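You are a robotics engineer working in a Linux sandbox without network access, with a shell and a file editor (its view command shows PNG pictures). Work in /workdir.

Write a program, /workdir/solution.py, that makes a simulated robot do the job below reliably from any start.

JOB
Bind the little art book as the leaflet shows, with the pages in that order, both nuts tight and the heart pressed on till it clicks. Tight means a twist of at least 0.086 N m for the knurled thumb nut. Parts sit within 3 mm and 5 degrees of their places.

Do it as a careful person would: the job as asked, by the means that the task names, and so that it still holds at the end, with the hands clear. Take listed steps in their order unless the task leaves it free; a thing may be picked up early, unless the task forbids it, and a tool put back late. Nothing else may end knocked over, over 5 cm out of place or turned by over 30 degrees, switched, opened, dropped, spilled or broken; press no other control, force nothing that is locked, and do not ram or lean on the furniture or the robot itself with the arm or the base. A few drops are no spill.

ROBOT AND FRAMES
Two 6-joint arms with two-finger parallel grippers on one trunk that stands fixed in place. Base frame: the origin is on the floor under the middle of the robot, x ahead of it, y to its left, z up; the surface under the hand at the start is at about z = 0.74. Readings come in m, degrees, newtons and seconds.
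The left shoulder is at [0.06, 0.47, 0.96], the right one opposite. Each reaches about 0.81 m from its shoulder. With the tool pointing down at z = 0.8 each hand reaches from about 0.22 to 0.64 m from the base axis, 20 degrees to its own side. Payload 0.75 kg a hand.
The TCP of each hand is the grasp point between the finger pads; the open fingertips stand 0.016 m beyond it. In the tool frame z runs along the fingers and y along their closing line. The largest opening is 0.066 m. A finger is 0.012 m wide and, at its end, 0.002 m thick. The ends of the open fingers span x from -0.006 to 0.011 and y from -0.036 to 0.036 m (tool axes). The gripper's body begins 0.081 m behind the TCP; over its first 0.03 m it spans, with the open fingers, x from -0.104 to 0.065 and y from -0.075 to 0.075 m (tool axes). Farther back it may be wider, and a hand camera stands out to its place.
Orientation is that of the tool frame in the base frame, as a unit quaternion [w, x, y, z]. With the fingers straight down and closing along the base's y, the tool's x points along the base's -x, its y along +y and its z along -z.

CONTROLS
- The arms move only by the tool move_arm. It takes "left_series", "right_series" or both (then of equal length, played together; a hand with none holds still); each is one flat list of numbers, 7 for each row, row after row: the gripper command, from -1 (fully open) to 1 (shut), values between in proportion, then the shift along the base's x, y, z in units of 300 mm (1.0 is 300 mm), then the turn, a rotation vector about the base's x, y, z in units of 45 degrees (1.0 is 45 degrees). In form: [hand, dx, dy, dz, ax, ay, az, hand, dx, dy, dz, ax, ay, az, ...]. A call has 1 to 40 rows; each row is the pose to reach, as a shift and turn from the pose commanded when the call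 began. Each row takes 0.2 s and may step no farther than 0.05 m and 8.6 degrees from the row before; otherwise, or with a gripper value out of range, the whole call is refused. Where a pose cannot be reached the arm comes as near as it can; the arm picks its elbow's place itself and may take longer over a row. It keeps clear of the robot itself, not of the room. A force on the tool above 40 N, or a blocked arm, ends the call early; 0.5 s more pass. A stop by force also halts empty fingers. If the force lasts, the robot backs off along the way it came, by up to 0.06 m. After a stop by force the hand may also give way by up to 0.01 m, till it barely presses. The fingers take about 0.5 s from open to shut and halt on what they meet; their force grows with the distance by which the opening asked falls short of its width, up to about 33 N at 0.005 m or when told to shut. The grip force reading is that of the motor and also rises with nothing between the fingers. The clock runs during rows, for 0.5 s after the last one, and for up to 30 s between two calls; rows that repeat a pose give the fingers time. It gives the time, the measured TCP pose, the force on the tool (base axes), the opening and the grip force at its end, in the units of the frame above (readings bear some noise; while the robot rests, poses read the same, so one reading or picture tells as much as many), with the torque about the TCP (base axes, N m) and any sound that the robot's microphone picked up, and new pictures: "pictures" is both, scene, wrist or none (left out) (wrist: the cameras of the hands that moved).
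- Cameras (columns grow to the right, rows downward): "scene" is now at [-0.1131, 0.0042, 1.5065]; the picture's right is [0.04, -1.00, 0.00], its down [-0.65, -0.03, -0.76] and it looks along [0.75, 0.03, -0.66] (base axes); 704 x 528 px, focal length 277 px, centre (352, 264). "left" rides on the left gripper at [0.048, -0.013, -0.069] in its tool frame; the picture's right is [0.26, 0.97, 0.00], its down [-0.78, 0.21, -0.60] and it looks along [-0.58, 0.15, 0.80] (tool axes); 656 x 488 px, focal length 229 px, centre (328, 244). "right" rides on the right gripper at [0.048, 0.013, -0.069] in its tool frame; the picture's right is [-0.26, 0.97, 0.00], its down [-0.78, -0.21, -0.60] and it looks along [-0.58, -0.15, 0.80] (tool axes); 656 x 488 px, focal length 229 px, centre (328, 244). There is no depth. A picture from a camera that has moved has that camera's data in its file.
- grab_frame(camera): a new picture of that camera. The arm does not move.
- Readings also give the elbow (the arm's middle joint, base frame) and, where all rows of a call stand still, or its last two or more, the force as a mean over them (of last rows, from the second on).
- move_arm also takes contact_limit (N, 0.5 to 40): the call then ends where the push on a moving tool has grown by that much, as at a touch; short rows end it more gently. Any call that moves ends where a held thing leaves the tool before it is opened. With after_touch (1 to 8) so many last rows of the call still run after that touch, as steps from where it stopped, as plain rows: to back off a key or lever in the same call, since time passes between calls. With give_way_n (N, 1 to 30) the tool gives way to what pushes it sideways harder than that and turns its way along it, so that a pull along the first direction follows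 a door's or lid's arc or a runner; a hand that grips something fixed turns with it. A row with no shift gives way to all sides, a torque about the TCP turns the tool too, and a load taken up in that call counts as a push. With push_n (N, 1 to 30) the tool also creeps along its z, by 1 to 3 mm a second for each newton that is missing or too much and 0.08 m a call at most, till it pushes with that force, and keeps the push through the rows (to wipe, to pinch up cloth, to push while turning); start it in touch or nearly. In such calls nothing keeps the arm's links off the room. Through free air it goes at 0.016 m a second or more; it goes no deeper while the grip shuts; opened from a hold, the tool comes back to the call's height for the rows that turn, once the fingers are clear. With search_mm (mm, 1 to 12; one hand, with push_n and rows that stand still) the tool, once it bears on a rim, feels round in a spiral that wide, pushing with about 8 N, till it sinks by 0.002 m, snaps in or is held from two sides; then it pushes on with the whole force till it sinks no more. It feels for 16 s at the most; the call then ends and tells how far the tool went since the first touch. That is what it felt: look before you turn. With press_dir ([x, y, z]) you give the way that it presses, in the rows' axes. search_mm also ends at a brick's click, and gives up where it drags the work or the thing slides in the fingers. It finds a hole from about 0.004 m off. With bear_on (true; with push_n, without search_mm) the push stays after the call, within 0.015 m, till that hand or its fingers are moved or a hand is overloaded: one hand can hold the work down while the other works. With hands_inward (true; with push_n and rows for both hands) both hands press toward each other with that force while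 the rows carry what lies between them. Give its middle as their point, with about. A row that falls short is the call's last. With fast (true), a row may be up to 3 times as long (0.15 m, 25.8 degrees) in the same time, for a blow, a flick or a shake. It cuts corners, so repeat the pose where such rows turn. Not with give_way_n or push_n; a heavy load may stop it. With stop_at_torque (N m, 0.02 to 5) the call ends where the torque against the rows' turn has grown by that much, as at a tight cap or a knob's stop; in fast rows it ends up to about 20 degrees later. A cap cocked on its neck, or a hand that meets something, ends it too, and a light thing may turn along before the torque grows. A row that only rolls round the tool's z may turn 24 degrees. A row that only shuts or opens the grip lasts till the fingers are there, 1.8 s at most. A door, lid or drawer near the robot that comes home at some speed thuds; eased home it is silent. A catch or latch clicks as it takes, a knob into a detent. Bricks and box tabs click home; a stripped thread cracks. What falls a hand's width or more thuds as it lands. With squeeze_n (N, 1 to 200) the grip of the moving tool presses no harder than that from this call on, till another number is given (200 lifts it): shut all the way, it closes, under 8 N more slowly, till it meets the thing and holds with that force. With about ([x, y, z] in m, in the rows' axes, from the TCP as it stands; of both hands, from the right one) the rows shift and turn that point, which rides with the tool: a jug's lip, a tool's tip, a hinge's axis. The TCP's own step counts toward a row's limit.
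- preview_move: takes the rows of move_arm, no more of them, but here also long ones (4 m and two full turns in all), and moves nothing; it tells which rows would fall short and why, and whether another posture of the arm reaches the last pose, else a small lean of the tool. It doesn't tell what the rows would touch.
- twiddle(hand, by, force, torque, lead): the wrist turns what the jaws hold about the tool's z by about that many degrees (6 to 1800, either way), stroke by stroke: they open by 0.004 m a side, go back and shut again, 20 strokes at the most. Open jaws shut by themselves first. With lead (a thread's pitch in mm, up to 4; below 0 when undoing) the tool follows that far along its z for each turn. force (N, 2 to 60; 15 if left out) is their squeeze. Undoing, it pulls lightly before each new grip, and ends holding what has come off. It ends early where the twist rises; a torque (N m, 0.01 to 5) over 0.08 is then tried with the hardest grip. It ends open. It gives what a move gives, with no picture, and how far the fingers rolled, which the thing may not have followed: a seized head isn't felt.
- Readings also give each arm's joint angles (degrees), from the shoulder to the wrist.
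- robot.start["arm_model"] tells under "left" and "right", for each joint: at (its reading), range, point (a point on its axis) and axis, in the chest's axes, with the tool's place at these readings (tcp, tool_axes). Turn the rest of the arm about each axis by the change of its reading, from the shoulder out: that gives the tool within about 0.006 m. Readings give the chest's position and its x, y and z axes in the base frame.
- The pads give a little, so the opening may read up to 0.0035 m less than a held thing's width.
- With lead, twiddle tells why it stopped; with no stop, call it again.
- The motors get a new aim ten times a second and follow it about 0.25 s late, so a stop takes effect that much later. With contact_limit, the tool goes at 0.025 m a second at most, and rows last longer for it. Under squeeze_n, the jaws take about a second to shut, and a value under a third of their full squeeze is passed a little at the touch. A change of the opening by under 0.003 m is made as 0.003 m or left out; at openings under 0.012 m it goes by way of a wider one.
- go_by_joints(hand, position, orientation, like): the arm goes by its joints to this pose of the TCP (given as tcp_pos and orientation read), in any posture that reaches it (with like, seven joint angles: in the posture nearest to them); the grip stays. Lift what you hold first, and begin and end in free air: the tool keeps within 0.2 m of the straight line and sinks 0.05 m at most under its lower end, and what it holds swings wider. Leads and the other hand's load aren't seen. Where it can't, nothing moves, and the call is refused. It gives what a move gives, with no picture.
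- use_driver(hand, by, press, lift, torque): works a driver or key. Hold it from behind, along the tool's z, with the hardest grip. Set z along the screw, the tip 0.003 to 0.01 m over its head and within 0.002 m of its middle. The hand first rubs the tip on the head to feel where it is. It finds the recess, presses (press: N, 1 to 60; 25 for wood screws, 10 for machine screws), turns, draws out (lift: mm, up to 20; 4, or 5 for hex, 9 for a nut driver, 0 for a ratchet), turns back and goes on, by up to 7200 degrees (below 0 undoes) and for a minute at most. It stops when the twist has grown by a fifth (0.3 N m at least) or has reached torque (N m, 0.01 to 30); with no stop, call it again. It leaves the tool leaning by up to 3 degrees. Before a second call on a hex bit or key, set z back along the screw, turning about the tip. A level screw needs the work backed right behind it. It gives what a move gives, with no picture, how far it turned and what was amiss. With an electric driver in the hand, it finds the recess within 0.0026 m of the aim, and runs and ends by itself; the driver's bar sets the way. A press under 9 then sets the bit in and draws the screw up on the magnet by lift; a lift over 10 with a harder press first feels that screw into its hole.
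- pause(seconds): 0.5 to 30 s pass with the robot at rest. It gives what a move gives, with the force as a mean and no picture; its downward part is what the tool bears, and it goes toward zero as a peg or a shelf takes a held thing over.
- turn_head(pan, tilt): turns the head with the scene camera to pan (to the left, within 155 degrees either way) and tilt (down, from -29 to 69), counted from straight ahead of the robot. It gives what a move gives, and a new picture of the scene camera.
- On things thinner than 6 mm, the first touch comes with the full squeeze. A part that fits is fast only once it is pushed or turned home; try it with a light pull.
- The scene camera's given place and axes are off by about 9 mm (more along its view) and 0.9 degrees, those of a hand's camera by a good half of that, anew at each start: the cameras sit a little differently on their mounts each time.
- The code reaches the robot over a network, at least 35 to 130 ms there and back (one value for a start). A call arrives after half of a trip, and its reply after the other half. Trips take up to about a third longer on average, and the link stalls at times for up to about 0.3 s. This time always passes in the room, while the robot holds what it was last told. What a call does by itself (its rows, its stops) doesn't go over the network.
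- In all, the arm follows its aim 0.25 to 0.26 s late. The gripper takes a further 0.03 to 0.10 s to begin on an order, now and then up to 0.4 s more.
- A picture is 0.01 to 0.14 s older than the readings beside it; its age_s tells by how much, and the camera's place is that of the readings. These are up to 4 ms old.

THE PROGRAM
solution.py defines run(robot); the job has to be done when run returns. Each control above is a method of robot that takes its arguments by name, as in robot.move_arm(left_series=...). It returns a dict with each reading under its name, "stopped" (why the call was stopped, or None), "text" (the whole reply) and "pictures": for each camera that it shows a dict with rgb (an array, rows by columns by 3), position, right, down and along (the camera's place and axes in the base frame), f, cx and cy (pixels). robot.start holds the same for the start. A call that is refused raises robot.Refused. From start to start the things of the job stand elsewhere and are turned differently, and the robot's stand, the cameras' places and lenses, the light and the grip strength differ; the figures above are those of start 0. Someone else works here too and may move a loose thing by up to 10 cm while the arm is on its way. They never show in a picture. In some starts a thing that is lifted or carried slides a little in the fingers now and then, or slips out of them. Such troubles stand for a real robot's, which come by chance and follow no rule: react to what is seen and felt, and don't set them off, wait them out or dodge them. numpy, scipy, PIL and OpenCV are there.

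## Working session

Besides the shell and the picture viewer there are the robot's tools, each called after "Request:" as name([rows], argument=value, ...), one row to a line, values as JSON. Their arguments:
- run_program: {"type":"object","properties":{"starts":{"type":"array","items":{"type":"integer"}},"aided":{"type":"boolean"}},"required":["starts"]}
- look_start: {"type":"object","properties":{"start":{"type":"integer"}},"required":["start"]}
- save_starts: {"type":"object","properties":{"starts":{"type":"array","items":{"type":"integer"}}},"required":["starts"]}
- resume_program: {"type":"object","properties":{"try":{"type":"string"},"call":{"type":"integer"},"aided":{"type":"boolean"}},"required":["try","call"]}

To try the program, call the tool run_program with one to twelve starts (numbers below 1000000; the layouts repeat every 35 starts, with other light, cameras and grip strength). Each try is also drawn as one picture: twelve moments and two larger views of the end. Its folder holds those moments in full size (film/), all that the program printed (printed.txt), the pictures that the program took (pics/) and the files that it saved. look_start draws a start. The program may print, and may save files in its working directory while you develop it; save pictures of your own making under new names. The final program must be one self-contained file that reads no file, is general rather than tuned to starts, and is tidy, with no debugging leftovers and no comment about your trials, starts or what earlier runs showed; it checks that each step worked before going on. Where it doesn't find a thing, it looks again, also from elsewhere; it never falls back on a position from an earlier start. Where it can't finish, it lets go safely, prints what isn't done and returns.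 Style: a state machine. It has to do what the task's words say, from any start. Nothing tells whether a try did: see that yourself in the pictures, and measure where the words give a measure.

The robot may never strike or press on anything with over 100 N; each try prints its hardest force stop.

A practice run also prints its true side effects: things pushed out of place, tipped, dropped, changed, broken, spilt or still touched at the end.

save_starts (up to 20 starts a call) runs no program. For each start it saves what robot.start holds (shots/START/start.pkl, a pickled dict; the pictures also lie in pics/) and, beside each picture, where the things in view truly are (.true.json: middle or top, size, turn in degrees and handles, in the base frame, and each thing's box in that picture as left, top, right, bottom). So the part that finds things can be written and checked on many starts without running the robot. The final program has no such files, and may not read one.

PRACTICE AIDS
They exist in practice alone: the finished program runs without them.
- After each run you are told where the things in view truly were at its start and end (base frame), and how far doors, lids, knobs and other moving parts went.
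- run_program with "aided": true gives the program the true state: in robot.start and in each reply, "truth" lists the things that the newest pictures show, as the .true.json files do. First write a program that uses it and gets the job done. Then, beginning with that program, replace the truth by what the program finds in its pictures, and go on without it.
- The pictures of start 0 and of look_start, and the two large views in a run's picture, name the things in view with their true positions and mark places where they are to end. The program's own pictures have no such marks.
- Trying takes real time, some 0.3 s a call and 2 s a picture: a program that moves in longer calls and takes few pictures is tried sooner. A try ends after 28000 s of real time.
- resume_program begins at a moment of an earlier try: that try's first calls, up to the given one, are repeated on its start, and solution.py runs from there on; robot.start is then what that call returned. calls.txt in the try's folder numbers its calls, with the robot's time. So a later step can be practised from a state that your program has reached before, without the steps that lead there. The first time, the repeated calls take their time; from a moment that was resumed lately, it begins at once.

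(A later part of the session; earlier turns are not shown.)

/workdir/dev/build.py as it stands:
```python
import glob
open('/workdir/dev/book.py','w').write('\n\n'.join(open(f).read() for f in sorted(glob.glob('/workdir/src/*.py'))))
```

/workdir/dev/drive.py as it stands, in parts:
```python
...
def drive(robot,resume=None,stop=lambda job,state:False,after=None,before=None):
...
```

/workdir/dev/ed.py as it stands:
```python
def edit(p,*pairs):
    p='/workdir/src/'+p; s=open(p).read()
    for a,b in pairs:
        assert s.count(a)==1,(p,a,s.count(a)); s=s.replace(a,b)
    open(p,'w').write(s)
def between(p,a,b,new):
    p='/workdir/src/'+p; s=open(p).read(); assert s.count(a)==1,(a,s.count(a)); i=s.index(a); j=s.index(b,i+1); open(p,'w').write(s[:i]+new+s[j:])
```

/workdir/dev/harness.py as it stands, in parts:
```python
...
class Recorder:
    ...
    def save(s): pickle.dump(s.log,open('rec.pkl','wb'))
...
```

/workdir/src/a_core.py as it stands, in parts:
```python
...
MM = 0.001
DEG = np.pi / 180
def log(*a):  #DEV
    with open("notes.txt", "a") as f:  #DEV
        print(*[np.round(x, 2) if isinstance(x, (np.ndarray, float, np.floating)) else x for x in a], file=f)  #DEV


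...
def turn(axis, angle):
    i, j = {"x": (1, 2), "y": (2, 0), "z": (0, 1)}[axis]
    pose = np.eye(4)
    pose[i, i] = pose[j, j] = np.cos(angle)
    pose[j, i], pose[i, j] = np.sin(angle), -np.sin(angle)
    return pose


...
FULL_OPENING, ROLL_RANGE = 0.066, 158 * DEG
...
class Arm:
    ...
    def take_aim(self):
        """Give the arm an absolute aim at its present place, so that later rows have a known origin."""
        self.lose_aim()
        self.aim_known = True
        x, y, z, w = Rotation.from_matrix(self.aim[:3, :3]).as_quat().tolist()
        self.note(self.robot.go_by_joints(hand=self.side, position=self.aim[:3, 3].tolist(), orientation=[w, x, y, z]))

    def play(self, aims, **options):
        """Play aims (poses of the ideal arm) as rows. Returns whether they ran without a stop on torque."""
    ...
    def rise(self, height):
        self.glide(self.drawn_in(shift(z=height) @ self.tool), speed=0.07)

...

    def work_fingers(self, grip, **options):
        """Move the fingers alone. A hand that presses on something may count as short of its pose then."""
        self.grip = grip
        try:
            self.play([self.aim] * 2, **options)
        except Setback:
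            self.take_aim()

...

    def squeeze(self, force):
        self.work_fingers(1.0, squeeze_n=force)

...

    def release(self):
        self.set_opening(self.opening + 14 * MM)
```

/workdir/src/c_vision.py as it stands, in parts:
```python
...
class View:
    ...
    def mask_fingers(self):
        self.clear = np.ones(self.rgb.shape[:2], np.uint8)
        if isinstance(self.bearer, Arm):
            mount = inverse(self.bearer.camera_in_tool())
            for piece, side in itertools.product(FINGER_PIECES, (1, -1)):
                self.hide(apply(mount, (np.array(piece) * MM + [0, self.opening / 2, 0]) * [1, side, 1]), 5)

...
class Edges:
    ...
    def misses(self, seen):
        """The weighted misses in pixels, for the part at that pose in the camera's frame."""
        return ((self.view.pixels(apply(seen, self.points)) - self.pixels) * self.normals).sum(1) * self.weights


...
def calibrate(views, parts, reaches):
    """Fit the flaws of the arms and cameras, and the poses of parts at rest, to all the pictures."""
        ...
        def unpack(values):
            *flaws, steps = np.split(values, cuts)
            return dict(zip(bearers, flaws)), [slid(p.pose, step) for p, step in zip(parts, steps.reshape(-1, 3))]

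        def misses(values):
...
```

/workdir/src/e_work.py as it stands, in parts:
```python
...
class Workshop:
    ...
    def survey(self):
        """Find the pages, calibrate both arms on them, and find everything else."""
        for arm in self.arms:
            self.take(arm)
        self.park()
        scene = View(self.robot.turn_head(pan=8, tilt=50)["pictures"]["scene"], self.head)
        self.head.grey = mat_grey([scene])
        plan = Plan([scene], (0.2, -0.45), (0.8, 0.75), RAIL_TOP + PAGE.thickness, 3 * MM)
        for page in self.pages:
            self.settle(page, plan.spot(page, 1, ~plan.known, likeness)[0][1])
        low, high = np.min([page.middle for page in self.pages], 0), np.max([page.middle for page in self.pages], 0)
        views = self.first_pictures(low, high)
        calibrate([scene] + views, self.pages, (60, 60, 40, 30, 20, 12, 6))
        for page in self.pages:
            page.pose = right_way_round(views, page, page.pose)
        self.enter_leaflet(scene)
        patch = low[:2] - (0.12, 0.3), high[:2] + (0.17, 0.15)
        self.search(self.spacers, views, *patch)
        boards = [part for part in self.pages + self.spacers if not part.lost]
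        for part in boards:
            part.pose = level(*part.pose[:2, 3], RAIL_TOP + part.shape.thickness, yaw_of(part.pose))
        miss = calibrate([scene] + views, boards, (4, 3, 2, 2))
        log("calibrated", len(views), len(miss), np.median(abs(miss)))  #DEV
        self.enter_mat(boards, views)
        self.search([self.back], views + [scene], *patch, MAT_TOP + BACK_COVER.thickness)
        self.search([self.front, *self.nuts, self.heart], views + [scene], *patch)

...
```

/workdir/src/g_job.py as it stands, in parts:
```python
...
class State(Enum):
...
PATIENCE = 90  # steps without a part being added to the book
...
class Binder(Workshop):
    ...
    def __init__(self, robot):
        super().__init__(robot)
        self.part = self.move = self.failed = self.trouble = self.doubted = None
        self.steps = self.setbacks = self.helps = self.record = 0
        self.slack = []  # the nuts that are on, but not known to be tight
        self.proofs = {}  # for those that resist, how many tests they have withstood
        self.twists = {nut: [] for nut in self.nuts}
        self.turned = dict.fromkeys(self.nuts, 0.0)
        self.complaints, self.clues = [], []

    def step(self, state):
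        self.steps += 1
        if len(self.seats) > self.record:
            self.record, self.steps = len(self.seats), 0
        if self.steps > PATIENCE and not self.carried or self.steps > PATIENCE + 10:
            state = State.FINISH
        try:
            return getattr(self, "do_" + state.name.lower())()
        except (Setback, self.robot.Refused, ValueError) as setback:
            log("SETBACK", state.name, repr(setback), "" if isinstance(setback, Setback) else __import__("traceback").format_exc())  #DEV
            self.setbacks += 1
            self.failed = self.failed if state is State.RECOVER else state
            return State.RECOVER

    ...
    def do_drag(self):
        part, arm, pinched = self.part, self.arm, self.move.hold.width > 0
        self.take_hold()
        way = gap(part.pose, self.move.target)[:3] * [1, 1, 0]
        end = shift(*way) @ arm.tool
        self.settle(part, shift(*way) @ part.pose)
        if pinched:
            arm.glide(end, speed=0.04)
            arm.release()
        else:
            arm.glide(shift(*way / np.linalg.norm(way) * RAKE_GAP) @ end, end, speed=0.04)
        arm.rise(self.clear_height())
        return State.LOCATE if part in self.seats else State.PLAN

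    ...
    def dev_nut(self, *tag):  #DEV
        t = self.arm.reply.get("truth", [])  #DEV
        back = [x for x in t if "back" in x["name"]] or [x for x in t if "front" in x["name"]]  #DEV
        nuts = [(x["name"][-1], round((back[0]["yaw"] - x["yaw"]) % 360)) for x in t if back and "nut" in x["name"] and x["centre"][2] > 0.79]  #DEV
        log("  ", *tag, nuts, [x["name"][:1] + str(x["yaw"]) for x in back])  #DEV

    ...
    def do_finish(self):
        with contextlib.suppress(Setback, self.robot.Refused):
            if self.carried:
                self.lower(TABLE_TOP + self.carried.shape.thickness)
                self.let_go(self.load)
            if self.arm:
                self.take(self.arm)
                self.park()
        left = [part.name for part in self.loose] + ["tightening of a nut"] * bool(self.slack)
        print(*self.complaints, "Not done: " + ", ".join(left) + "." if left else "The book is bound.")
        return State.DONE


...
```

```bash
cd /workdir; cat src/c_vision.py
```

```text
# ---------------------------------------------------------------------------------------------
# Seeing
# ---------------------------------------------------------------------------------------------

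# Two convex pieces of a finger in the tool's frame (mm), y counted outward from its pad.
FINGER_PIECES = (
    [[-3, 0, 16.3], [9.8, 0, 16.3], [8.2, 6, 11.2], [-23, 6, -54.5], [5.5, 4, -34.5], [24, 28, -53.5], [-35, 24, -71]],
    [[-11, 5.5, 0], [27, 20, -48], [28.5, 26, -47.5], [29, 8, -50.5], [26.5, 26, -54], [-9, 6, -66], [18, 27, -68.5],
     [-12, 5, -80], [-38, 40, -98.5]])


def likeness(colours, names):
    """For colours relative to the mat: the odds that they show one of these entries of the palette."""

    def traits(rgb):
        red, green, blue = np.moveaxis(np.log(np.asarray(rgb, np.float32) + 0.15), -1, 0)
        return red - green, blue - green, (red + green + blue) / 3

    seen, odds = traits(colours), {}
    for entry, (*rgb, spread) in PALETTE.items():
        misses = [(a - b) / s for a, b, s in zip(seen, traits(rgb), (0.12, 0.12, spread))]
        odds[entry] = (1 + sum(miss**2 for miss in misses) / 6) ** -4
    return sum(odds[entry] for entry in odds if entry.split()[-1] in names) / (sum(odds.values()) + 0.002)


def presence(colours, names):
    """A measure that rises by about 1 at the edge of a part with these colours. White and dark
    parts differ from the mat in brightness alone; theirs works in light and shade alike. A shiny
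    part has no colour of its own: it differs from what lies at the outer end of each row."""
    if not names:
        shades = np.log(np.maximum(colours, 0) + 0.15)
        return np.tanh(np.linalg.norm(shades - shades[:, -8:].mean(1, keepdims=True), axis=-1) / 0.8)
    if names not in GREYS:
        return likeness(colours, names)
    if names == ("white",):
        return np.log(np.clip(colours.min(-1), 0.55, 2.5)) / 0.9
    greyness = np.clip(1.6 - 5 * np.ptp(colours, axis=-1) / (colours.max(-1) + 0.15), 0, 1)
    return greyness * np.log(1.15 / np.clip(colours.max(-1), 0.3, 1.15)) / 0.45 - 0.3


# How far off a guess at a pose may be, along and about the part's axes.
AT_REST = np.array([15 * MM, 15 * MM, 0.3 * MM, 0.002, 0.002, 0.2])
ANYHOW = np.array([10 * MM, 10 * MM, 4 * MM, 0.06, 0.06, 0.2])


class Head:
    """The scene camera; its flaws are a shift and a turn."""

    spread = np.r_[[30 * MM] * 3, [3 * DEG] * 3]

    def __init__(self):
        self.flaws = np.zeros(6)

    @staticmethod
    def camera_at(given, flaws):
        return moved(given, flaws)


class View:
    """A picture, with the head or arm that took it."""

    def __init__(self, picture, bearer):
        self.bearer, self.rgb = bearer, np.ascontiguousarray(picture["rgb"], np.uint8)
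        self.focal, self.centre = picture["f"], np.array([picture["cx"], picture["cy"]]) - 0.5
        self.stance = camera_given(picture)
        if isinstance(bearer, Arm):
            self.stance, self.opening = bearer.ideal_joints(self.stance @ inverse(bearer.mount)), bearer.opening
        self.mask_fingers()

    def mask_fingers(self):
        self.clear = np.ones(self.rgb.shape[:2], np.uint8)
        if isinstance(self.bearer, Arm):
            mount = inverse(self.bearer.camera_in_tool())
            for piece, side in itertools.product(FINGER_PIECES, (1, -1)):
                self.hide(apply(mount, (np.array(piece) * MM + [0, self.opening / 2, 0]) * [1, side, 1]), 5)

    @property
    def camera(self):
        return self.bearer.camera_at(self.stance, self.bearer.flaws)

    def pixels(self, points):
        """Project points that are given in the camera's frame."""
        return self.focal * points[..., :2] / np.maximum(points[..., 2:], 4 * MM) + self.centre

    def hide(self, corners, margin):
        """Mask a convex body, given by its corners in the camera's frame."""
        hull = cv2.convexHull(np.round(self.pixels(corners)).astype(np.int32))
        cv2.fillConvexPoly(self.clear, hull, 0)
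        cv2.polylines(self.clear, [hull], True, 0, 2 * margin)

    def shows(self, points):
        """The share of some points in the room that are in clear sight."""
        seen = apply(inverse(self.camera), points)
        grid = np.clip(self.pixels(seen), -99, 9999).astype(np.float32)[None]
        return np.mean(cv2.remap(self.clear, grid, None, cv2.INTER_NEAREST)[0] * (seen[:, 2] > 20 * MM))

    def sample(self, pixels):
        """Colours relative to the mat at a grid of pixels, and whether these are in clear sight."""
        grid = np.clip(pixels, -99, 9999).astype(np.float32)
        colours = cv2.remap(self.rgb, grid, None, cv2.INTER_CUBIC, borderMode=cv2.BORDER_REPLICATE)
        return colours / self.bearer.grey, cv2.remap(self.clear, grid, None, cv2.INTER_NEAREST) > 0


def mat_grey(views):
    """The colour of the mat in the pictures of one camera: the commonest grey on the table."""
    grid = np.stack(np.meshgrid(np.arange(0.3, 0.66, 0.004), np.arange(-0.3, 0.55, 0.004), MAT_TOP), -1)[:, :, 0]
    greys = []
    for view in views:
        view.bearer.grey = np.ones(3, np.float32)
        colours, clear = view.sample(view.pixels(apply(inverse(view.camera), grid)))
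        top = colours.max(-1)
        greys.append(colours[clear & (top - colours.min(-1) < 0.22 * top) & (top > 65) & (top < 165)])
    return np.median(np.concatenate(greys), axis=0)


@dataclass
class Edges:
    """Points of a part, and for each a line in a picture on which it has been seen."""
    view: View
    points: np.ndarray
    pixels: np.ndarray
    normals: np.ndarray
    weights: np.ndarray
    expected: int

    def misses(self, seen):
        """The weighted misses in pixels, for the part at that pose in the camera's frame."""
        return ((self.view.pixels(apply(seen, self.points)) - self.pixels) * self.normals).sum(1) * self.weights


def find_edges(view, part, pose, reach):
    """Search for a part's outline within reach pixels of where that pose puts it."""
    seen = inverse(view.camera) @ pose
    outline, tangents, depth = part.shape.contour(inverse(seen)[:3, 3])
    points = apply(seen, outline)
    pixels = view.pixels(points)
    along = view.pixels(apply(seen, outline + 0.1 * MM * tangents)) - pixels
    normals = np.c_[-along[:, 1], along[:, 0]] / (np.linalg.norm(along, axis=1, keepdims=True) + 1e-9)
    blur = max(1.2, reach / 5)
    step = blur / 3
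    offsets = step * np.arange(-int(reach / step) - 7, int(reach / step) + 8)
    colours, clear = view.sample(pixels[:, None] + offsets[:, None] * normals[:, None])
    leaving = -7.5 * gaussian_filter1d(presence(colours, part.colours), 3, axis=1, order=1)
    contrast = np.linalg.norm(gaussian_filter1d(colours, 1.2, axis=1, order=1), axis=2)
    clear = cv2.erode(clear.astype(np.uint8), np.ones((1, 9), np.uint8))
    score = np.maximum(leaving, 0) * contrast * clear
    rows, best = np.arange(len(points)), 7 + (score * np.exp(-(offsets / reach) ** 2 / 2))[:, 7:-7].argmax(1)
    before, peak, after = (score[rows, best + k] for k in (-1, 0, 1))
    found = (leaving[rows, best] > 0.35) & (np.minimum(before, after) > 0) & (peak > np.maximum(before, after))
    offset = offsets[best] + step * (after - before) / np.maximum(2 * (2 * peak - before - after), 1e-9)
    # Where a side face shows beside the top face, the edge is less sure.
    flank = ((view.pixels(points - depth * seen[:3, 2]) - pixels) * normals).sum(1)
    weights = 1 / np.hypot(blur / 4, 0.6 * np.maximum(flank, 0))
    in_sight = (clear[:, len(offsets) // 2] > 0) & (points[:, 2] > 20 * MM)
    found &= points[:, 2] > 20 * MM
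    return Edges(view, outline[found], (pixels + offset[:, None] * normals)[found], normals[found],
                 weights[found], in_sight.sum())


def adjust(misses, start, spread, rounds):
    """Robust least squares; spread tells how far the values may be from zero."""
    values = np.array(start, float)
    for _ in range(rounds):
        miss = misses(values)
        slopes = np.array([misses(values + 1e-5 * unit) - miss for unit in np.eye(len(values))]).T / 1e-5
        step = np.zeros(len(values))
        for scale in (4.0, 2.0, 2.0):
            trust = 1 / (1 + ((miss + slopes @ step) / scale) ** 2)
            covariance = np.linalg.inv((slopes.T * trust) @ slopes + np.diag(np.asarray(spread) ** -2.0))
            step = -covariance @ (slopes.T @ (trust * miss) + values / np.square(spread))
        values += step
    return values


def slid(pose, step):
    """A pose after a shift (step[:2]) and a turn (step[2]) in its own plane."""
    return pose @ level(step[0], step[1], 0, step[2])


def calibrate(views, parts, reaches):
    """Fit the flaws of the arms and cameras, and the poses of parts at rest, to all the pictures."""
    bearers = list(dict.fromkeys(view.bearer for view in views))
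    cuts = np.cumsum([len(bearer.flaws) for bearer in bearers])
    spread = np.concatenate([bearer.spread for bearer in bearers] + [[20 * MM, 20 * MM, 0.2]] * len(parts))
    for reach in reaches:
        found = {view: [(k, edges) for k, part in enumerate(parts)
                        for edges in [find_edges(view, part, part.pose, reach)] if len(edges.points) > 8]
                 for view in views}
        cameras = {}

        def unpack(values):
            *flaws, steps = np.split(values, cuts)
            return dict(zip(bearers, flaws)), [slid(p.pose, step) for p, step in zip(parts, steps.reshape(-1, 3))]

        def misses(values):
            flaws, poses = unpack(values)
            result = []
            for view, sightings in found.items():
                key = view, flaws[view.bearer].tobytes()
                if key not in cameras:
                    cameras[key] = inverse(view.bearer.camera_at(view.stance, flaws[view.bearer]))
                result += [edges.misses(cameras[key] @ poses[k]) for k, edges in sightings]
            return np.concatenate(result)

        start = np.concatenate([bearer.flaws for bearer in bearers] + [np.zeros(3 * len(parts))])
        values = adjust(misses, start, spread, rounds=1)
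        miss = misses(values)
        flaws, poses = unpack(values)
        for bearer in bearers:
            bearer.flaws = flaws[bearer]
        for part, pose in zip(parts, poses):
            part.pose = pose
        for view in views:
            view.mask_fingers()
    return miss


class Plan:
    """A level patch of the table seen from straight above, pieced together from several views."""

    def __init__(self, views, low, high, z, cell):
        self.low, self.z, self.cell = np.array(low[:2]), z, cell
        xs, ys = (np.arange(a, b, cell) for a, b in zip(low[:2], high[:2]))
        self.grid = np.stack(np.meshgrid(xs, ys, z), -1)[:, :, 0]
        total, weight = np.zeros(self.grid.shape, np.float32), np.zeros(self.grid.shape[:2], np.float32)
        for view in views:
            camera = view.camera
            points = apply(inverse(camera), self.grid)
            colours, clear = view.sample(view.pixels(points))
            distances = np.linalg.norm(points, axis=2)
            share = clear * (points[..., 2] > 20 * MM) * ((camera[2, 3] - z) / distances**2 / 5) ** 4
            total, weight = total + colours * share[..., None], weight + share
        self.known = weight > 1e-5
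        self.colours = (total / np.maximum(weight, 1e-9)[..., None]).astype(np.float32)

    def stamp(self, shape, yaw, radius):
        """The top face of a shape, turned by yaw about its middle, as a picture."""
        picture = np.zeros((2 * radius + 1, 2 * radius + 1), np.uint8)
        outlines = [((outline - shape.middle[:2]) @ turn("z", yaw)[:2, :2].T / self.cell + radius) * 16
                    for outline in shape.outlines]
        return cv2.fillPoly(picture, [np.round(outline).astype(np.int32) for outline in outlines], 1, shift=4)

    def within(self, shape, pose, margin):
        """The cells that lie in the box round a shape."""
        local = apply(inverse(pose), self.grid) - shape.middle
        return (abs(local[..., :2]) < shape.size / 2 + margin).all(-1)

    def spot(self, part, count, taken, measure):
        """The best places for a part, outside the cells that are taken: where a measure of its
        colour is high inside its outline and low round it."""
        shape, known = part.shape, (self.known & ~taken).astype(np.float32)
        like = measure(self.colours, part.colours).astype(np.float32) * known
        band = max(2, round(5 * MM / self.cell))
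        radius = int(np.linalg.norm(shape.size) / 2 / self.cell) + band + 1
        disc = cv2.getStructuringElement(cv2.MORPH_ELLIPSE, (2 * band + 1,) * 2)
        best, best_yaw = np.full(like.shape, -1.0), np.zeros(like.shape)
        for yaw in np.arange(0, 2 * np.pi / shape.symmetry, max(6 * DEG, 3 / radius)):
            face = self.stamp(shape, yaw, radius)
            means, sight = [], 1.0
            for zone, enough in (face - cv2.erode(face, disc, iterations=2), 0.75), (cv2.dilate(face, disc) - face, 0.5):
                kernel = (zone / zone.sum()).astype(np.float32)
                alike, seen = (cv2.filter2D(a, -1, kernel, borderType=cv2.BORDER_CONSTANT) for a in (like, known))
                means.append(alike / np.maximum(seen, 0.05))
                sight = sight * np.minimum(seen / enough, 1) ** 2
            score = (means[0] - means[1]) * sight
            best, best_yaw = np.maximum(best, score), np.where(score > best, yaw, best_yaw)
        places = []
        for _ in range(count):
            cell = np.unravel_index(best.argmax(), best.shape)
            pose = level(*self.grid[cell], best_yaw[cell]) @ shift(*-shape.middle)
            places.append((best[cell], pose))
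            best[self.within(shape, pose, 0.4 * shape.size)] = -1
        return places


def fit(views, part, guess, spread, reaches=(8, 4, 2), axes=np.eye(4)):
    """Refine a part's pose; spread tells how far off the guess may be, along and about some axes on
    the part. Also gives the number of edge points that agree, and their share of those in sight."""
    cameras, step, back = [inverse(view.camera) for view in views], np.zeros(6), inverse(axes)

    def placed(trial):
        return guess @ axes @ nudge(trial) @ back

    for reach in reaches:
        found = [find_edges(view, part, placed(step), reach) for view in views]

        def misses(trial):
            pose = placed(trial)
            return np.concatenate([edges.misses(camera @ pose) for edges, camera in zip(found, cameras)])

        step = adjust(misses, step, spread, rounds=2)
    agreeing = np.sum(abs(misses(step)) < 2.5)
    return placed(step), agreeing, agreeing / max(1, sum(edges.expected for edges in found))


def colours_at(views, pose, points):
    """The colours at some points of a part, from all the pictures that show them."""
    samples = [view.sample(view.pixels(apply(inverse(view.camera) @ pose, points))[None]) for view in views]
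    return np.concatenate([colours[clear] for colours, clear in samples])


def holes_seen(views, pose):
    """How much the fainter of a board's holes stands out from the face round it."""
    contrasts = []
    for x in -36, 36:
        hole, face = (np.log(colours_at(views, pose, ring(x, radius)) + 0.15) for radius in (1.3, 5.5))
        if len(hole) and len(face):
            contrasts.append(np.linalg.norm(hole - np.median(face, axis=0), axis=1).mean())
    return min(contrasts, default=0.0)


def marks_seen(views, part, pose):
    """How well each of a part's marks shows at that pose, as a multiple of what is needed.
    The first is the one that tells which way round it lies."""
    marks = []
    if part.shape in (PAGE, SPACER):
        as_before = 0.0 if part.pose is None else np.cos(yaw_of(pose) - yaw_of(part.pose))
        marks.append(1.5 + as_before if part.on_posts else holes_seen(views, pose) / 0.25 + 0.7 * as_before * (part.shape is PAGE))
    for points, names, needed in MARKS[part.shape]:
        colours = colours_at(views, pose, points)
        marks.append(likeness(colours, names or part.colours).mean() / needed if len(colours) else 0.0)
    return marks


def right_way_round(views, part, pose):
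    """A board's outline fits in two ways; its marks tell which is the true one."""
    turned = pose @ shift(*part.shape.middle) @ turn("z", np.pi) @ shift(*-part.shape.middle)
    two_ways = part.shape in (PAGE, FRONT_COVER, BACK_COVER) or part.on_posts
    return turned if two_ways and marks_seen(views, part, turned)[0] > marks_seen(views, part, pose)[0] else pose


def examine(views, part, guess):
    """The pose of a part that lies near a guess, or None if the pictures do not show it there."""
    middle = apply(guess, part.shape.middle)
    views = sorted((view for view in views if view.shows(middle[None])),
                   key=lambda view: np.linalg.norm(view.camera[:3, 3] - middle))[:6]
    if not views:
        return None
    free = np.array([1, 1, 1, 1, 1, 1e-3 if part.shape is NUT else 1])
    pose = right_way_round(views, part, fit(views, part, guess, AT_REST * free, (14, 8, 5))[0])
    pose, count, share = fit(views, part, pose, ANYHOW * free, (6, 4, 2, 2))
    log("   examine", part.name, len(views), count, share, np.array(marks_seen(views, part, pose)), pose[:3, 3] * 1000, Rotation.from_matrix(pose[:3, :3]).as_euler("xyz") / DEG)  #DEV
    sure = count >= 12 and share > 0.4 and min(marks_seen(views, part, pose)) > 1
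    return pose if sure and pose[2, 3] > TABLE_TOP else None
```

```bash
cd /workdir; for s in runs/051_start*; do echo $s $(grep -c STOPPED.*reach $s/notes.txt) $(grep -c "  test" $s/notes.txt); done; grep -n -B6 -A3 "STOPPED.*reach" runs/051_start78/notes.txt | cut -c1-330 | tail -60
```

```text
runs/051_start71 0 7
runs/051_start72 0 7
runs/051_start74 0 9
runs/051_start75 0 7
runs/051_start76 0 7
runs/051_start78 8 7
runs/051_start79 0 9
runs/051_start82 0 9
runs/051_start83 0 7
runs/051_start84 0 7
runs/051_start87 25 19
runs/051_start88 0 7
854-  test 0.33 0.37 0.06
855:   STOPPED out of reach ["left hand out of reach, approached as far as the arm can: row 1 (row 1: the arm can't take that pose from this posture; short by 0.0 m and 5.0 degrees)"]
856-   released [('t', 52)] ['b-105.0']
857-@ 1174 LOCATE 1692
858-   examine front cover 2 103 0.73 [1.91 1.89 2.   2.02] [335.9  107.48 799.64] [  -1.13   -1.23 -104.27]
--
990-   twist 2225 0.11 [-0.7  0.7 18.2] 20.3 [330.84  69.76 815.25] [('t', 44), ('t', 51)] ['b-108.0']
991-   twist 2240 0.1 [ 0.9 -0.9 19.2] 20.3 [330.25  69.66 815.17] [('t', 58), ('t', 50)] ['b-109.0']
992-   twist 2255 0.15 [ 0.4  0.1 18.8] 20.3 [329.75  69.66 815.11] [('t', 72), ('t', 50)] ['b-109.0']
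993-   twist 2270 0.16 [ 0.6 -0.2 19.6] 20.3 [328.96  69.94 815.03] [('t', 86), ('t', 50)] ['b-109.0']
994-   twist 2285 0.13 [ 0.9 -0.9 20.7] 20.3 [328.48  70.16 815.04] [('t', 101), ('t', 51)] ['b-109.0']
995-   twist 2300 0.29 [ 0.5 -1.6 20.6] 20.3 [328.21  70.08 815.06] [('t', 115), ('t', 51)] ['b-109.0']
996:   STOPPED out of reach ["left hand out of reach, approached as far as the arm can: row 1 (row 1: the arm can't take that pose from this posture; short by 0.0 m and 4.0 degrees)"]
997-   released [('t', 115), ('t', 52)] ['b-111.0']
998-@ 1396 PLAN 2189
999-@ 1396 TIGHTEN 2189
--
1016-   twist 2306 0.29 [ 1.6 -2.2 23.1] 19.9 [327.11  75.76 815.06] [('t', 114), ('t', 52)] ['b-112.0']
1017-   twist 2309 0.29 [ 0.2 -1.7 23.1] 19.9 [326.69  75.85 815.08] [('t', 114), ('t', 52)] ['b-112.0']
1018-   twist 2312 0.32 [-0.5 -2.8 25.3] 19.9 [326.38  75.83 814.98] [('t', 115), ('t', 52)] ['b-112.0']
1019-   twist 2315 0.34 [-0.1 -2.2 25.5] 19.9 [325.98  75.73 814.79] [('t', 115), ('t', 52)] ['b-112.0']
1020-   twist 2318 0.38 [-0.5 -1.2 25.2] 19.9 [325.57  75.82 814.81] [('t', 114), ('t', 52)] ['b-113.0']
1021-  test 0.3 0.33 0.06
1022:   STOPPED out of reach ["left hand out of reach, approached as far as the arm can: row 1 (row 1: the arm can't take that pose from this posture; short by 0.0 m and 4.0 degrees)"]
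1023-   released [('t', 114), ('t', 53)] ['b-113.0']
1024-@ 1435 PLAN 2249
1025-@ 1435 TIGHTEN 2249
--
1036-   twist 2324 0.29 [ 0.8 -2.7 19.2] 19.9 [327.74  80.54 815.16] [('t', 115), ('t', 53)] ['b-113.0']
1037-   twist 2327 0.27 [-0.3 -1.8 20.8] 19.9 [327.1   80.81 815.19] [('t', 115), ('t', 53)] ['b-113.0']
1038-   twist 2330 0.31 [ 0.3 -1.  24.2] 19.9 [326.8   80.81 815.12] [('t', 115), ('t', 54)] ['b-113.0']
1039-   twist 2333 0.34 [-0.7 -1.3 24.4] 19.9 [326.62  80.82 815.02] [('t', 114), ('t', 53)] ['b-114.0']
1040-   twist 2336 0.38 [-1.9  0.1 24.2] 19.9 [326.21  81.01 815.03] [('t', 115), ('t', 53)] ['b-114.0']
1041-  test 0.29 0.32 0.06
1042:   STOPPED out of reach ["left hand out of reach, approached as far as the arm can: row 1 (row 1: the arm can't take that pose from this posture; short by 0.0 m and 4.0 degrees)"]
1043-   released [('t', 114), ('t', 53)] ['b-114.0']
1044-@ 1468 PLAN 2309
1045-@ 1468 TIGHTEN 2309
--
1056-   twist 2342 0.22 [ 0.3 -3.6 20.9] 19.9 [329.78  85.5  815.11] [('t', 115), ('t', 54)] ['b-114.0']
1057-   twist 2345 0.3 [ 0.7 -1.4 23. ] 19.9 [329.29  85.5  815.13] [('t', 115), ('t', 54)] ['b-114.0']
1058-   twist 2348 0.29 [ 0.  -1.2 24.8] 19.9 [329.    85.3  814.82] [('t', 114), ('t', 53)] ['b-115.0']
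1059-   twist 2351 0.33 [-1.1 -1.3 24.9] 19.9 [328.6   85.31 814.82] [('t', 114), ('t', 53)] ['b-115.0']
1060-   twist 2354 0.36 [-0.4 -1.7 24.3] 19.9 [328.1   85.47 815.04] [('t', 115), ('t', 54)] ['b-115.0']
1061-  test 0.27 0.32 0.06
1062:   STOPPED out of reach ["left hand out of reach, approached as far as the arm can: row 1 (row 1: the arm can't take that pose from this posture; short by 0.0 m and 4.0 degrees)"]
1063-   released [('t', 114), ('t', 53)] ['b-115.0']
1064-@ 1501 PLAN 2371
1065-@ 1501 TIGHTEN 2371
--
1076-   twist 2568 0.29 [ 1.6 -1.6 19.1] 19.9 [361.19 155.57 814.23] [('t', 115), ('t', 54)] ['b-115.0']
1077-   twist 2571 0.29 [ 1.2 -1.8 19.6] 19.9 [360.88 155.56 814.33] [('t', 114), ('t', 53)] ['b-116.0']
1078-   twist 2574 0.39 [ 1.4 -3.4 21.8] 19.9 [360.58 155.66 814.25] [('t', 115), ('t', 54)] ['b-117.0']
1079-   twist 2577 0.37 [-0.7 -2.9 21.9] 19.9 [359.67 155.94 814.17] [('t', 115), ('t', 54)] ['b-119.0']
1080-   twist 2580 0.44 [-0.7 -1.2 23.2] 19.9 [359.37 156.1  814.18] [('t', 115), ('t', 54)] ['b-122.0']
1081-  test 0.32 0.37 0.06
1082:   STOPPED out of reach ["left hand out of reach, approached as far as the arm can: row 1 (row 1: the arm can't take that pose from this posture; short by 0.0 m and 4.0 degrees)"]
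1083-   released [('t', 115), ('t', 54)] ['b-121.0']
1084-@ 1536 LOCATE 2439
1085-   examine front cover 2 80 0.57 [1.67 1.71 2.08 2.08] [339.83 129.96 799.32] [  -1.19   -0.64 -120.72]
```

```bash
cd /workdir; cat dev/x6.py; python3 dev/x6.py 051 2>&1 | tail -30
```

```text
import pickle,sys,glob,numpy as np,re
for d in sorted(glob.glob(f'/workdir/runs/{sys.argv[1]}_start*')):
    L=pickle.load(open(d+'/rec.pkl','rb')); marks=[(int(l.split()[1]),l.split()[2]) for l in open(d+'/notes.txt') if l.startswith('@')]
    T=[n for n,s in marks if s=='TIGHTEN']
    if not T: continue
    print(d[-11:],'last tighten',T[-1],[m for m in marks if m[0]>T[-1] and m[1] in('LOCATE','PRESS','CHECK','DONE')][:5]); last=None
    for i in range(T[-1]+15,len(L)):
        t=L[i][2].get('truth',[]); b=[x for x in t if 'back' in x['name']] or [x for x in t if 'front' in x['name']]
        a=[round((b[0]['yaw']-x['yaw'])%360) for x in t if b and 'nut' in x['name']]
        if a and a!=last: print(f'{i}:{a}',end=' '); last=a
    print()
051_start71 last tighten 1886 [(1918, 'LOCATE'), (1939, 'PRESS'), (1957, 'CHECK'), (1964, 'DONE')]
1901:[143, 193] 1909:[143, 192] 1911:[143, 195] 1917:[143, 196] 1921:[142, 195] 1942:[143, 196] 1948:[143, 195] 1961:[142, 194] 
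051_start72 last tighten 1523 [(1556, 'LOCATE'), (1577, 'PRESS'), (1600, 'CHECK'), (1607, 'DONE')]
1538:[316, 352] 1549:[318, 352] 1550:[317, 351] 1551:[318, 352] 1554:[317, 351] 1559:[316, 350] 1564:[317, 351] 
051_start74 last tighten 1779 [(1824, 'LOCATE'), (1847, 'PRESS'), (1864, 'CHECK'), (1871, 'DONE')]
1794:[338, 251] 1817:[338, 254] 1820:[338, 255] 1823:[338, 254] 1824:[337, 251] 
051_start75 last tighten 1427 [(1459, 'LOCATE'), (1480, 'PRESS'), (1497, 'CHECK'), (1504, 'DONE')]
1442:[212, 84] 1451:[212, 83] 1452:[212, 84] 1453:[212, 83] 1454:[213, 84] 1455:[212, 84] 1456:[212, 83] 1457:[213, 84] 1458:[212, 84] 1462:[211, 83] 1469:[212] 1483:[212, 84] 1491:[212, 83] 1497:[212, 84] 1501:[211, 83] 
051_start76 last tighten 1400 [(1432, 'LOCATE'), (1459, 'PRESS'), (1475, 'CHECK'), (1482, 'DONE')]
1415:[146, 239] 1425:[146, 242] 1426:[146, 244] 1427:[146, 245] 1429:[147, 245] 1431:[146, 244] 1469:[145, 244] 1473:[146, 244] 
051_start78 last tighten 1501 [(1536, 'LOCATE'), (1557, 'PRESS'), (1575, 'CHECK'), (1582, 'DONE')]
1516:[114, 53] 1529:[115, 54] 1530:[114, 53] 1531:[115, 54] 1534:[114, 53] 1536:[115, 54] 1539:[114, 53] 1561:[115, 54] 1579:[114, 53] 
051_start79 last tighten 1746 [(1779, 'LOCATE'), (1800, 'PRESS'), (1821, 'CHECK'), (1827, 'DONE')]
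1761:[34, 354] 1772:[37, 354] 1773:[39, 355] 1774:[40, 355] 1777:[39, 354] 1779:[31, 354] 1816:[31, 353] 
051_start82 last tighten 1541 [(1574, 'LOCATE'), (1596, 'PRESS'), (1619, 'CHECK'), (1625, 'DONE')]
1556:[85, 61] 1569:[85, 62] 1570:[85, 64] 1571:[85, 65] 1574:[85, 64] 1578:[84, 63] 1616:[83, 63] 
051_start83 last tighten 1517 [(1551, 'LOCATE'), (1575, 'PRESS'), (1597, 'CHECK'), (1604, 'DONE')]
1532:[15, 298] 1544:[15, 300] 1546:[16, 300] 1547:[16, 301] 1548:[15, 300] 1554:[14, 299] 1560:[15, 300] 1578:[14, 299] 
051_start84 last tighten 1500 [(1532, 'LOCATE'), (1583, 'PRESS'), (1600, 'CHECK'), (1607, 'DONE')]
1515:[141, 131] 1523:[142, 132] 1527:[144, 132] 1528:[147, 132] 1529:[146, 131] 
051_start87 last tighten 2278 [(2324, 'LOCATE'), (2344, 'LOCATE'), (2350, 'DONE')]
2293:[344, 301] 2313:[343, 300] 2318:[344, 301] 2322:[343, 294] 2324:[339, 277] 2338:[340] 2344:[339, 277] 
051_start88 last tighten 1610 [(1642, 'LOCATE'), (1664, 'PRESS'), (1680, 'CHECK'), (1687, 'DONE')]
1625:[269, 320] 1633:[270, 321] 1635:[269, 322] 1636:[269, 324] 1638:[270, 324] 1639:[269, 324] 1640:[270, 324] 1645:[269, 323] 1666:[270] 1674:[269] 1684:[269, 324] 
```

```bash
cd /workdir; cat dev/m1.py | head -40; ls runs/051_start71 runs/051_start71/pics | head -30; python3 -c "
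from PIL import Image
im=Image.open('start0/pics/000_scene.png'); print(im.size); im.resize((1408,1056),Image.LANCZOS).save('/tmp/s0.png')"
```

```text
import sys; sys.path.insert(0,'/workdir/dev')
from book import *
from harness import Player
import pickle
np.set_printoptions(linewidth=200,suppress=True,precision=2)
def load(d):
    P=Player(d); c=pickle.load(open(d+'/cal.pkl','rb')); arms={k:Arm(P,k) for k in('left','right')}; head=Head()
    for b,f,g in zip((head,*arms.values()),c['flaws'],c['grey']): b.flaws=f; b.grey=g
    V={i:View(P.get(i)['pictures'][kw['camera']],arms[kw['camera']]) for i,(n,kw,r) in enumerate(P.log) if n=='grab_frame'}
    return P,arms,V,c['n']
def crop(v,X,R,size=260,lines=()):
    cam=inverse(v.camera); u=v.pixels(apply(cam,X)); r=229*R/apply(cam,X)[2]; k=size/2/r
    M=np.array([[k,0,size/2-k*u[0]],[0,k,size/2-k*u[1]]]); im=cv2.warpAffine(v.rgb,M,(size,size),flags=cv2.INTER_CUBIC)
    for L in lines:
        p=(v.pixels(apply(cam,L))-u)*k+size/2
        for q in p: cv2.circle(im,tuple(np.round(q).astype(int)),1,(0,255,255),-1)
    return im
def sheet(ims,cols,f='/tmp/m.png'):
    ims=list(ims); ims+=[ims[0]*0]*(-len(ims)%cols); cv2.imwrite(f,np.vstack([np.hstack(ims[i:i+cols]) for i in range(0,len(ims),cols)])[...,::-1])
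if __name__=='__main__':
    P,arms,V,n=load('runs/013_start14'); C=[v for i,v in V.items() if i>=n]; print(len(C),[a.flaws.round(3) for a in arms.values()])
    for k,v in enumerate(C): cv2.imwrite(f'/tmp/c{k:02d}.png',v.rgb[...,::-1])
runs/051_start71:
base
calls.txt
ck.pkl
film
film.png
notes.txt
pics
printed.txt
rec.pkl
solution.py

runs/051_start71/pics:
000_left.json
000_left.png
000_right.json
000_right.png
000_scene.json
000_scene.png
006_scene.json
006_scene.png
009_left.json
009_left.png
011_left.json
011_left.png
014_left.json
014_left.png
016_left.json
016_left.png
019_left.json
(704, 528)
```

View /tmp/s0.png

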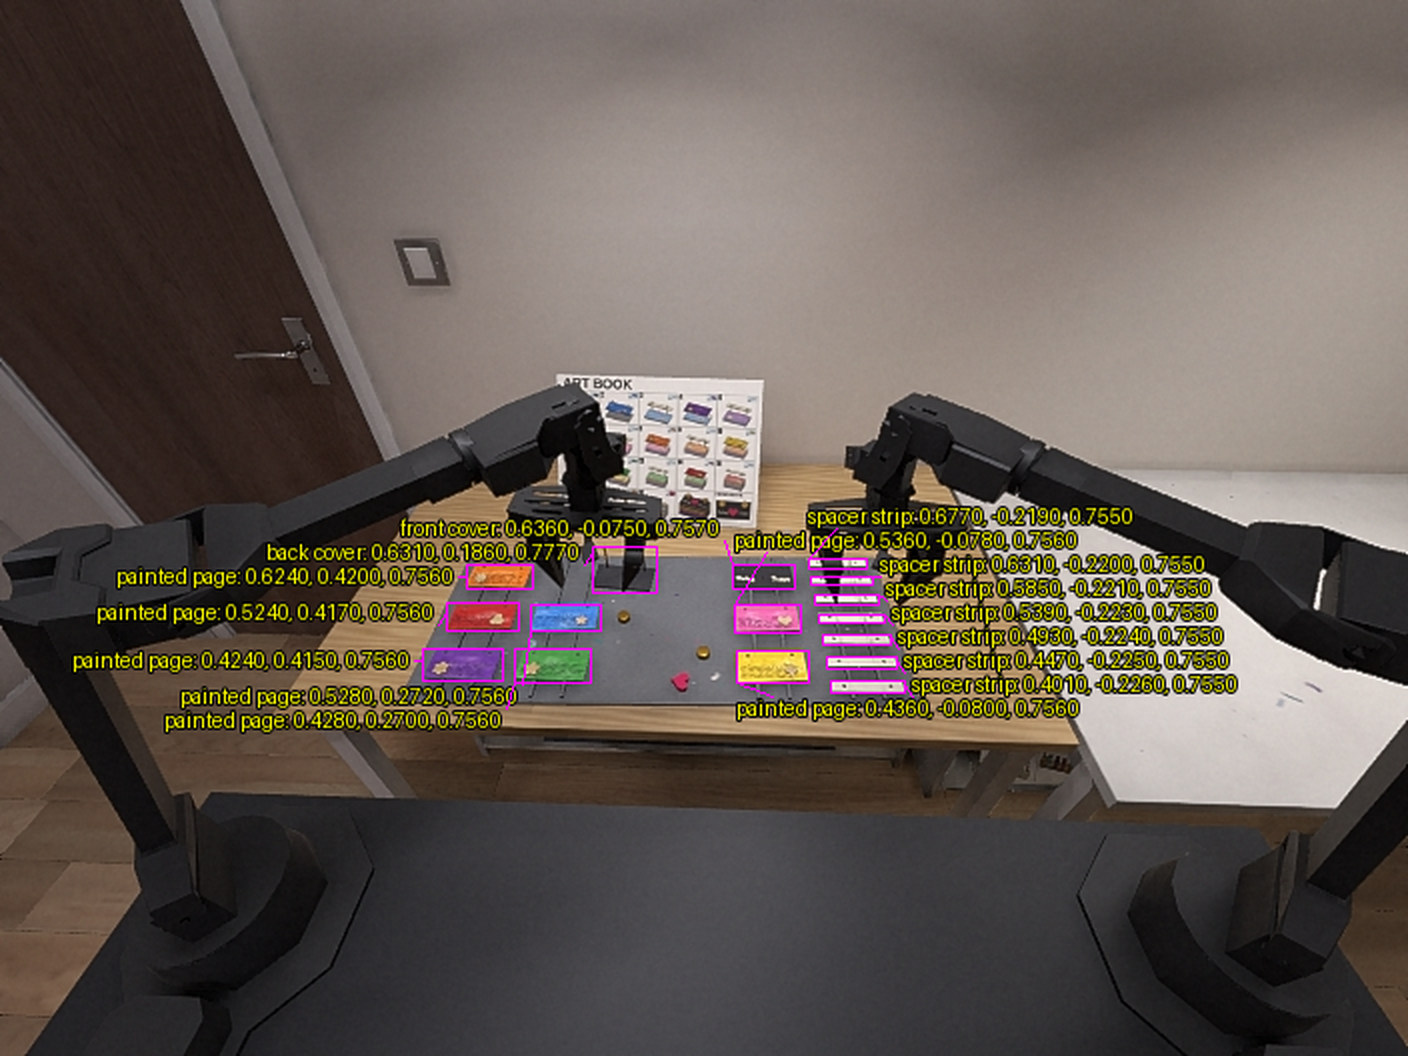

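```bash
cd /workdir; cp -r src old/src_053; cat > /tmp/e.py <<'EOF'
import sys; sys.path.insert(0,'/workdir/dev')
from ed import *
edit('c_vision.py',("""        miss = misses(values)
        flaws, poses = unpack(values)
        for bearer""","""        flaws, poses = unpack(values)
        for bearer"""),("""            view.mask_fingers()
    return miss
""","""            view.mask_fingers()
"""))
edit('e_work.py',("""        miss = calibrate([scene] + views, boards, (4, 3, 2, 2))
        log("calibrated", len(views), len(miss), np.median(abs(miss)))  #DEV
""","""        calibrate([scene] + views, boards, (4, 3, 2, 2))
"""))
between('a_core.py','    def work_fingers(','    def squeeze(','''    def work_fingers(self, grip, rolls=(0.0, 0.0), **options):
        """Move the fingers, the hand staying in place. One that presses on something may count as short of its pose then."""
        self.grip = grip
        try:
            self.play([self.aim @ turn("z", roll) for roll in rolls], **options)
        except Setback:
            self.take_aim()

    def set_opening(self, opening, **options):
        self.work_fingers(float(np.clip(1 - 2 * opening / FULL_OPENING, -1, 1)), **options)

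''')
edit('a_core.py',('''    def release(self):
        self.set_opening(self.opening + 14 * MM)''','''    def release(self, **options):
        self.set_opening(self.opening + 14 * MM, **options)'''))
edit('g_job.py',('''        arm.release()
        arm.rise(30 * MM)
        self.dev_nut("released")''','''        arm.release(rolls=np.linspace(0.3, 1.5, 5) * DEG)
        arm.rise(30 * MM)
        self.dev_nut("released")'''),
('''            self.setbacks += 1
            self.failed =''','''            self.setbacks, self.reason = self.setbacks + 1, str(setback)
            self.failed ='''),
('self.part = self.move = self.failed = self.trouble = self.doubted = None','self.part = self.move = self.failed = self.reason = self.trouble = self.doubted = None'),
('''        if self.steps > PATIENCE and not self.carried or self.steps > PATIENCE + 10:
            state = State.FINISH
''','''        if self.steps > PATIENCE and not self.carried or self.steps > PATIENCE + 10:
            self.complaints.append(f"The work does not get on ({self.reason or 'no step has failed'}).")
            state = State.FINISH
'''))
EOF
python3 /tmp/e.py && python3 dev/build.py
cat > dev/final.py <<'EOF'
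import glob,re,ast,sys
src='\n\n'.join(open(f).read() for f in sorted(glob.glob('/workdir/src/*.py')))
src=''.join(l for l in src.splitlines(True) if '#DEV' not in l)
src=re.sub(r'\n{4,}','\n\n\n',src)
src=re.sub(r'\n{3,}(    )',r'\n\n\1',src)
ast.parse(src)
open(sys.argv[1] if len(sys.argv)>1 else '/workdir/solution.py','w').write(src)
print(len(src.splitlines()),'lines; longest',max(map(len,src.splitlines())))
EOF
python3 dev/final.py /tmp/final.py; grep -n "log(\|dev_\|truth\|\.force\b" /tmp/final.py
cat > /tmp/unused.py <<'EOF'
import ast,re,collections
s=open('/tmp/final.py').read(); t=ast.parse(s)
names=collections.Counter(re.findall(r'[A-Za-z_]\w*',s))
for n in ast.walk(t):
    if isinstance(n,(ast.FunctionDef,ast.ClassDef)) and names[n.name]<2 and not n.name.startswith(('do_','__')): print('unused def',n.name)
    if isinstance(n,ast.Attribute) and isinstance(n.ctx,ast.Store) and names[n.attr]<2: print('unused attr',n.attr)
    if isinstance(n,ast.FunctionDef):
        st={x.id for x in ast.walk(n) if isinstance(x,ast.Name) and isinstance(x.ctx,ast.Store)}|{a.arg for a in n.args.args}
        ld={x.id for x in ast.walk(n) if isinstance(x,ast.Name) and isinstance(x.ctx,ast.Load)}
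        u=st-ld-{'_','self'}
        if u: print('unused local',n.name,u)
for n in t.body:
    if isinstance(n,ast.Assign):
        for x in ast.walk(n.targets[0]):
            if isinstance(x,ast.Name) and names[x.id]<2: print('unused const',x.id)
EOF
python3 /tmp/unused.py
```

```text
2233 lines; longest 131
586:        red, green, blue = np.moveaxis(np.log(np.asarray(rgb, np.float32) + 0.15), -1, 0)
601:        shades = np.log(np.maximum(colours, 0) + 0.15)
606:        return np.log(np.clip(colours.min(-1), 0.55, 2.5)) / 0.9
608:    return greyness * np.log(1.15 / np.clip(colours.max(-1), 0.3, 1.15)) / 0.45 - 0.3
874:        hole, face = (np.log(colours_at(views, pose, ring(x, radius)) + 0.15) for radius in (1.3, 5.5))
unused local glide {'extra'}
unused local by_shifting {'places'}
```

```bash
cd /workdir; cat > /tmp/e.py <<'EOF'
import sys; sys.path.insert(0,'/workdir/dev')
from ed import *
edit('g_job.py',("except (Setback, self.robot.Refused, ValueError) as setback:","except Exception as setback:"),
("with contextlib.suppress(Setback, self.robot.Refused):","with contextlib.suppress(Exception):"),
('''    def step(self, state):
''','''    def step(self, state):
        """Run one state. Whatever goes wrong in it leads to RECOVER, and too long without progress to FINISH."""
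'''))
EOF
python3 /tmp/e.py && python3 dev/build.py; cat > solution.py <<'EOF'
import sys; sys.path.insert(0,'/workdir/dev')
from drive import *
def run(robot): drive(robot)
EOF
cp -r src old/src_054; df -h /workdir | tail -1; free -m | head -2
```

```text
/dev/vda        252G   11G   71G  14% /
               total        used        free      shared  buff/cache   available
Mem:            3984         432        3402          13         432        3552
```

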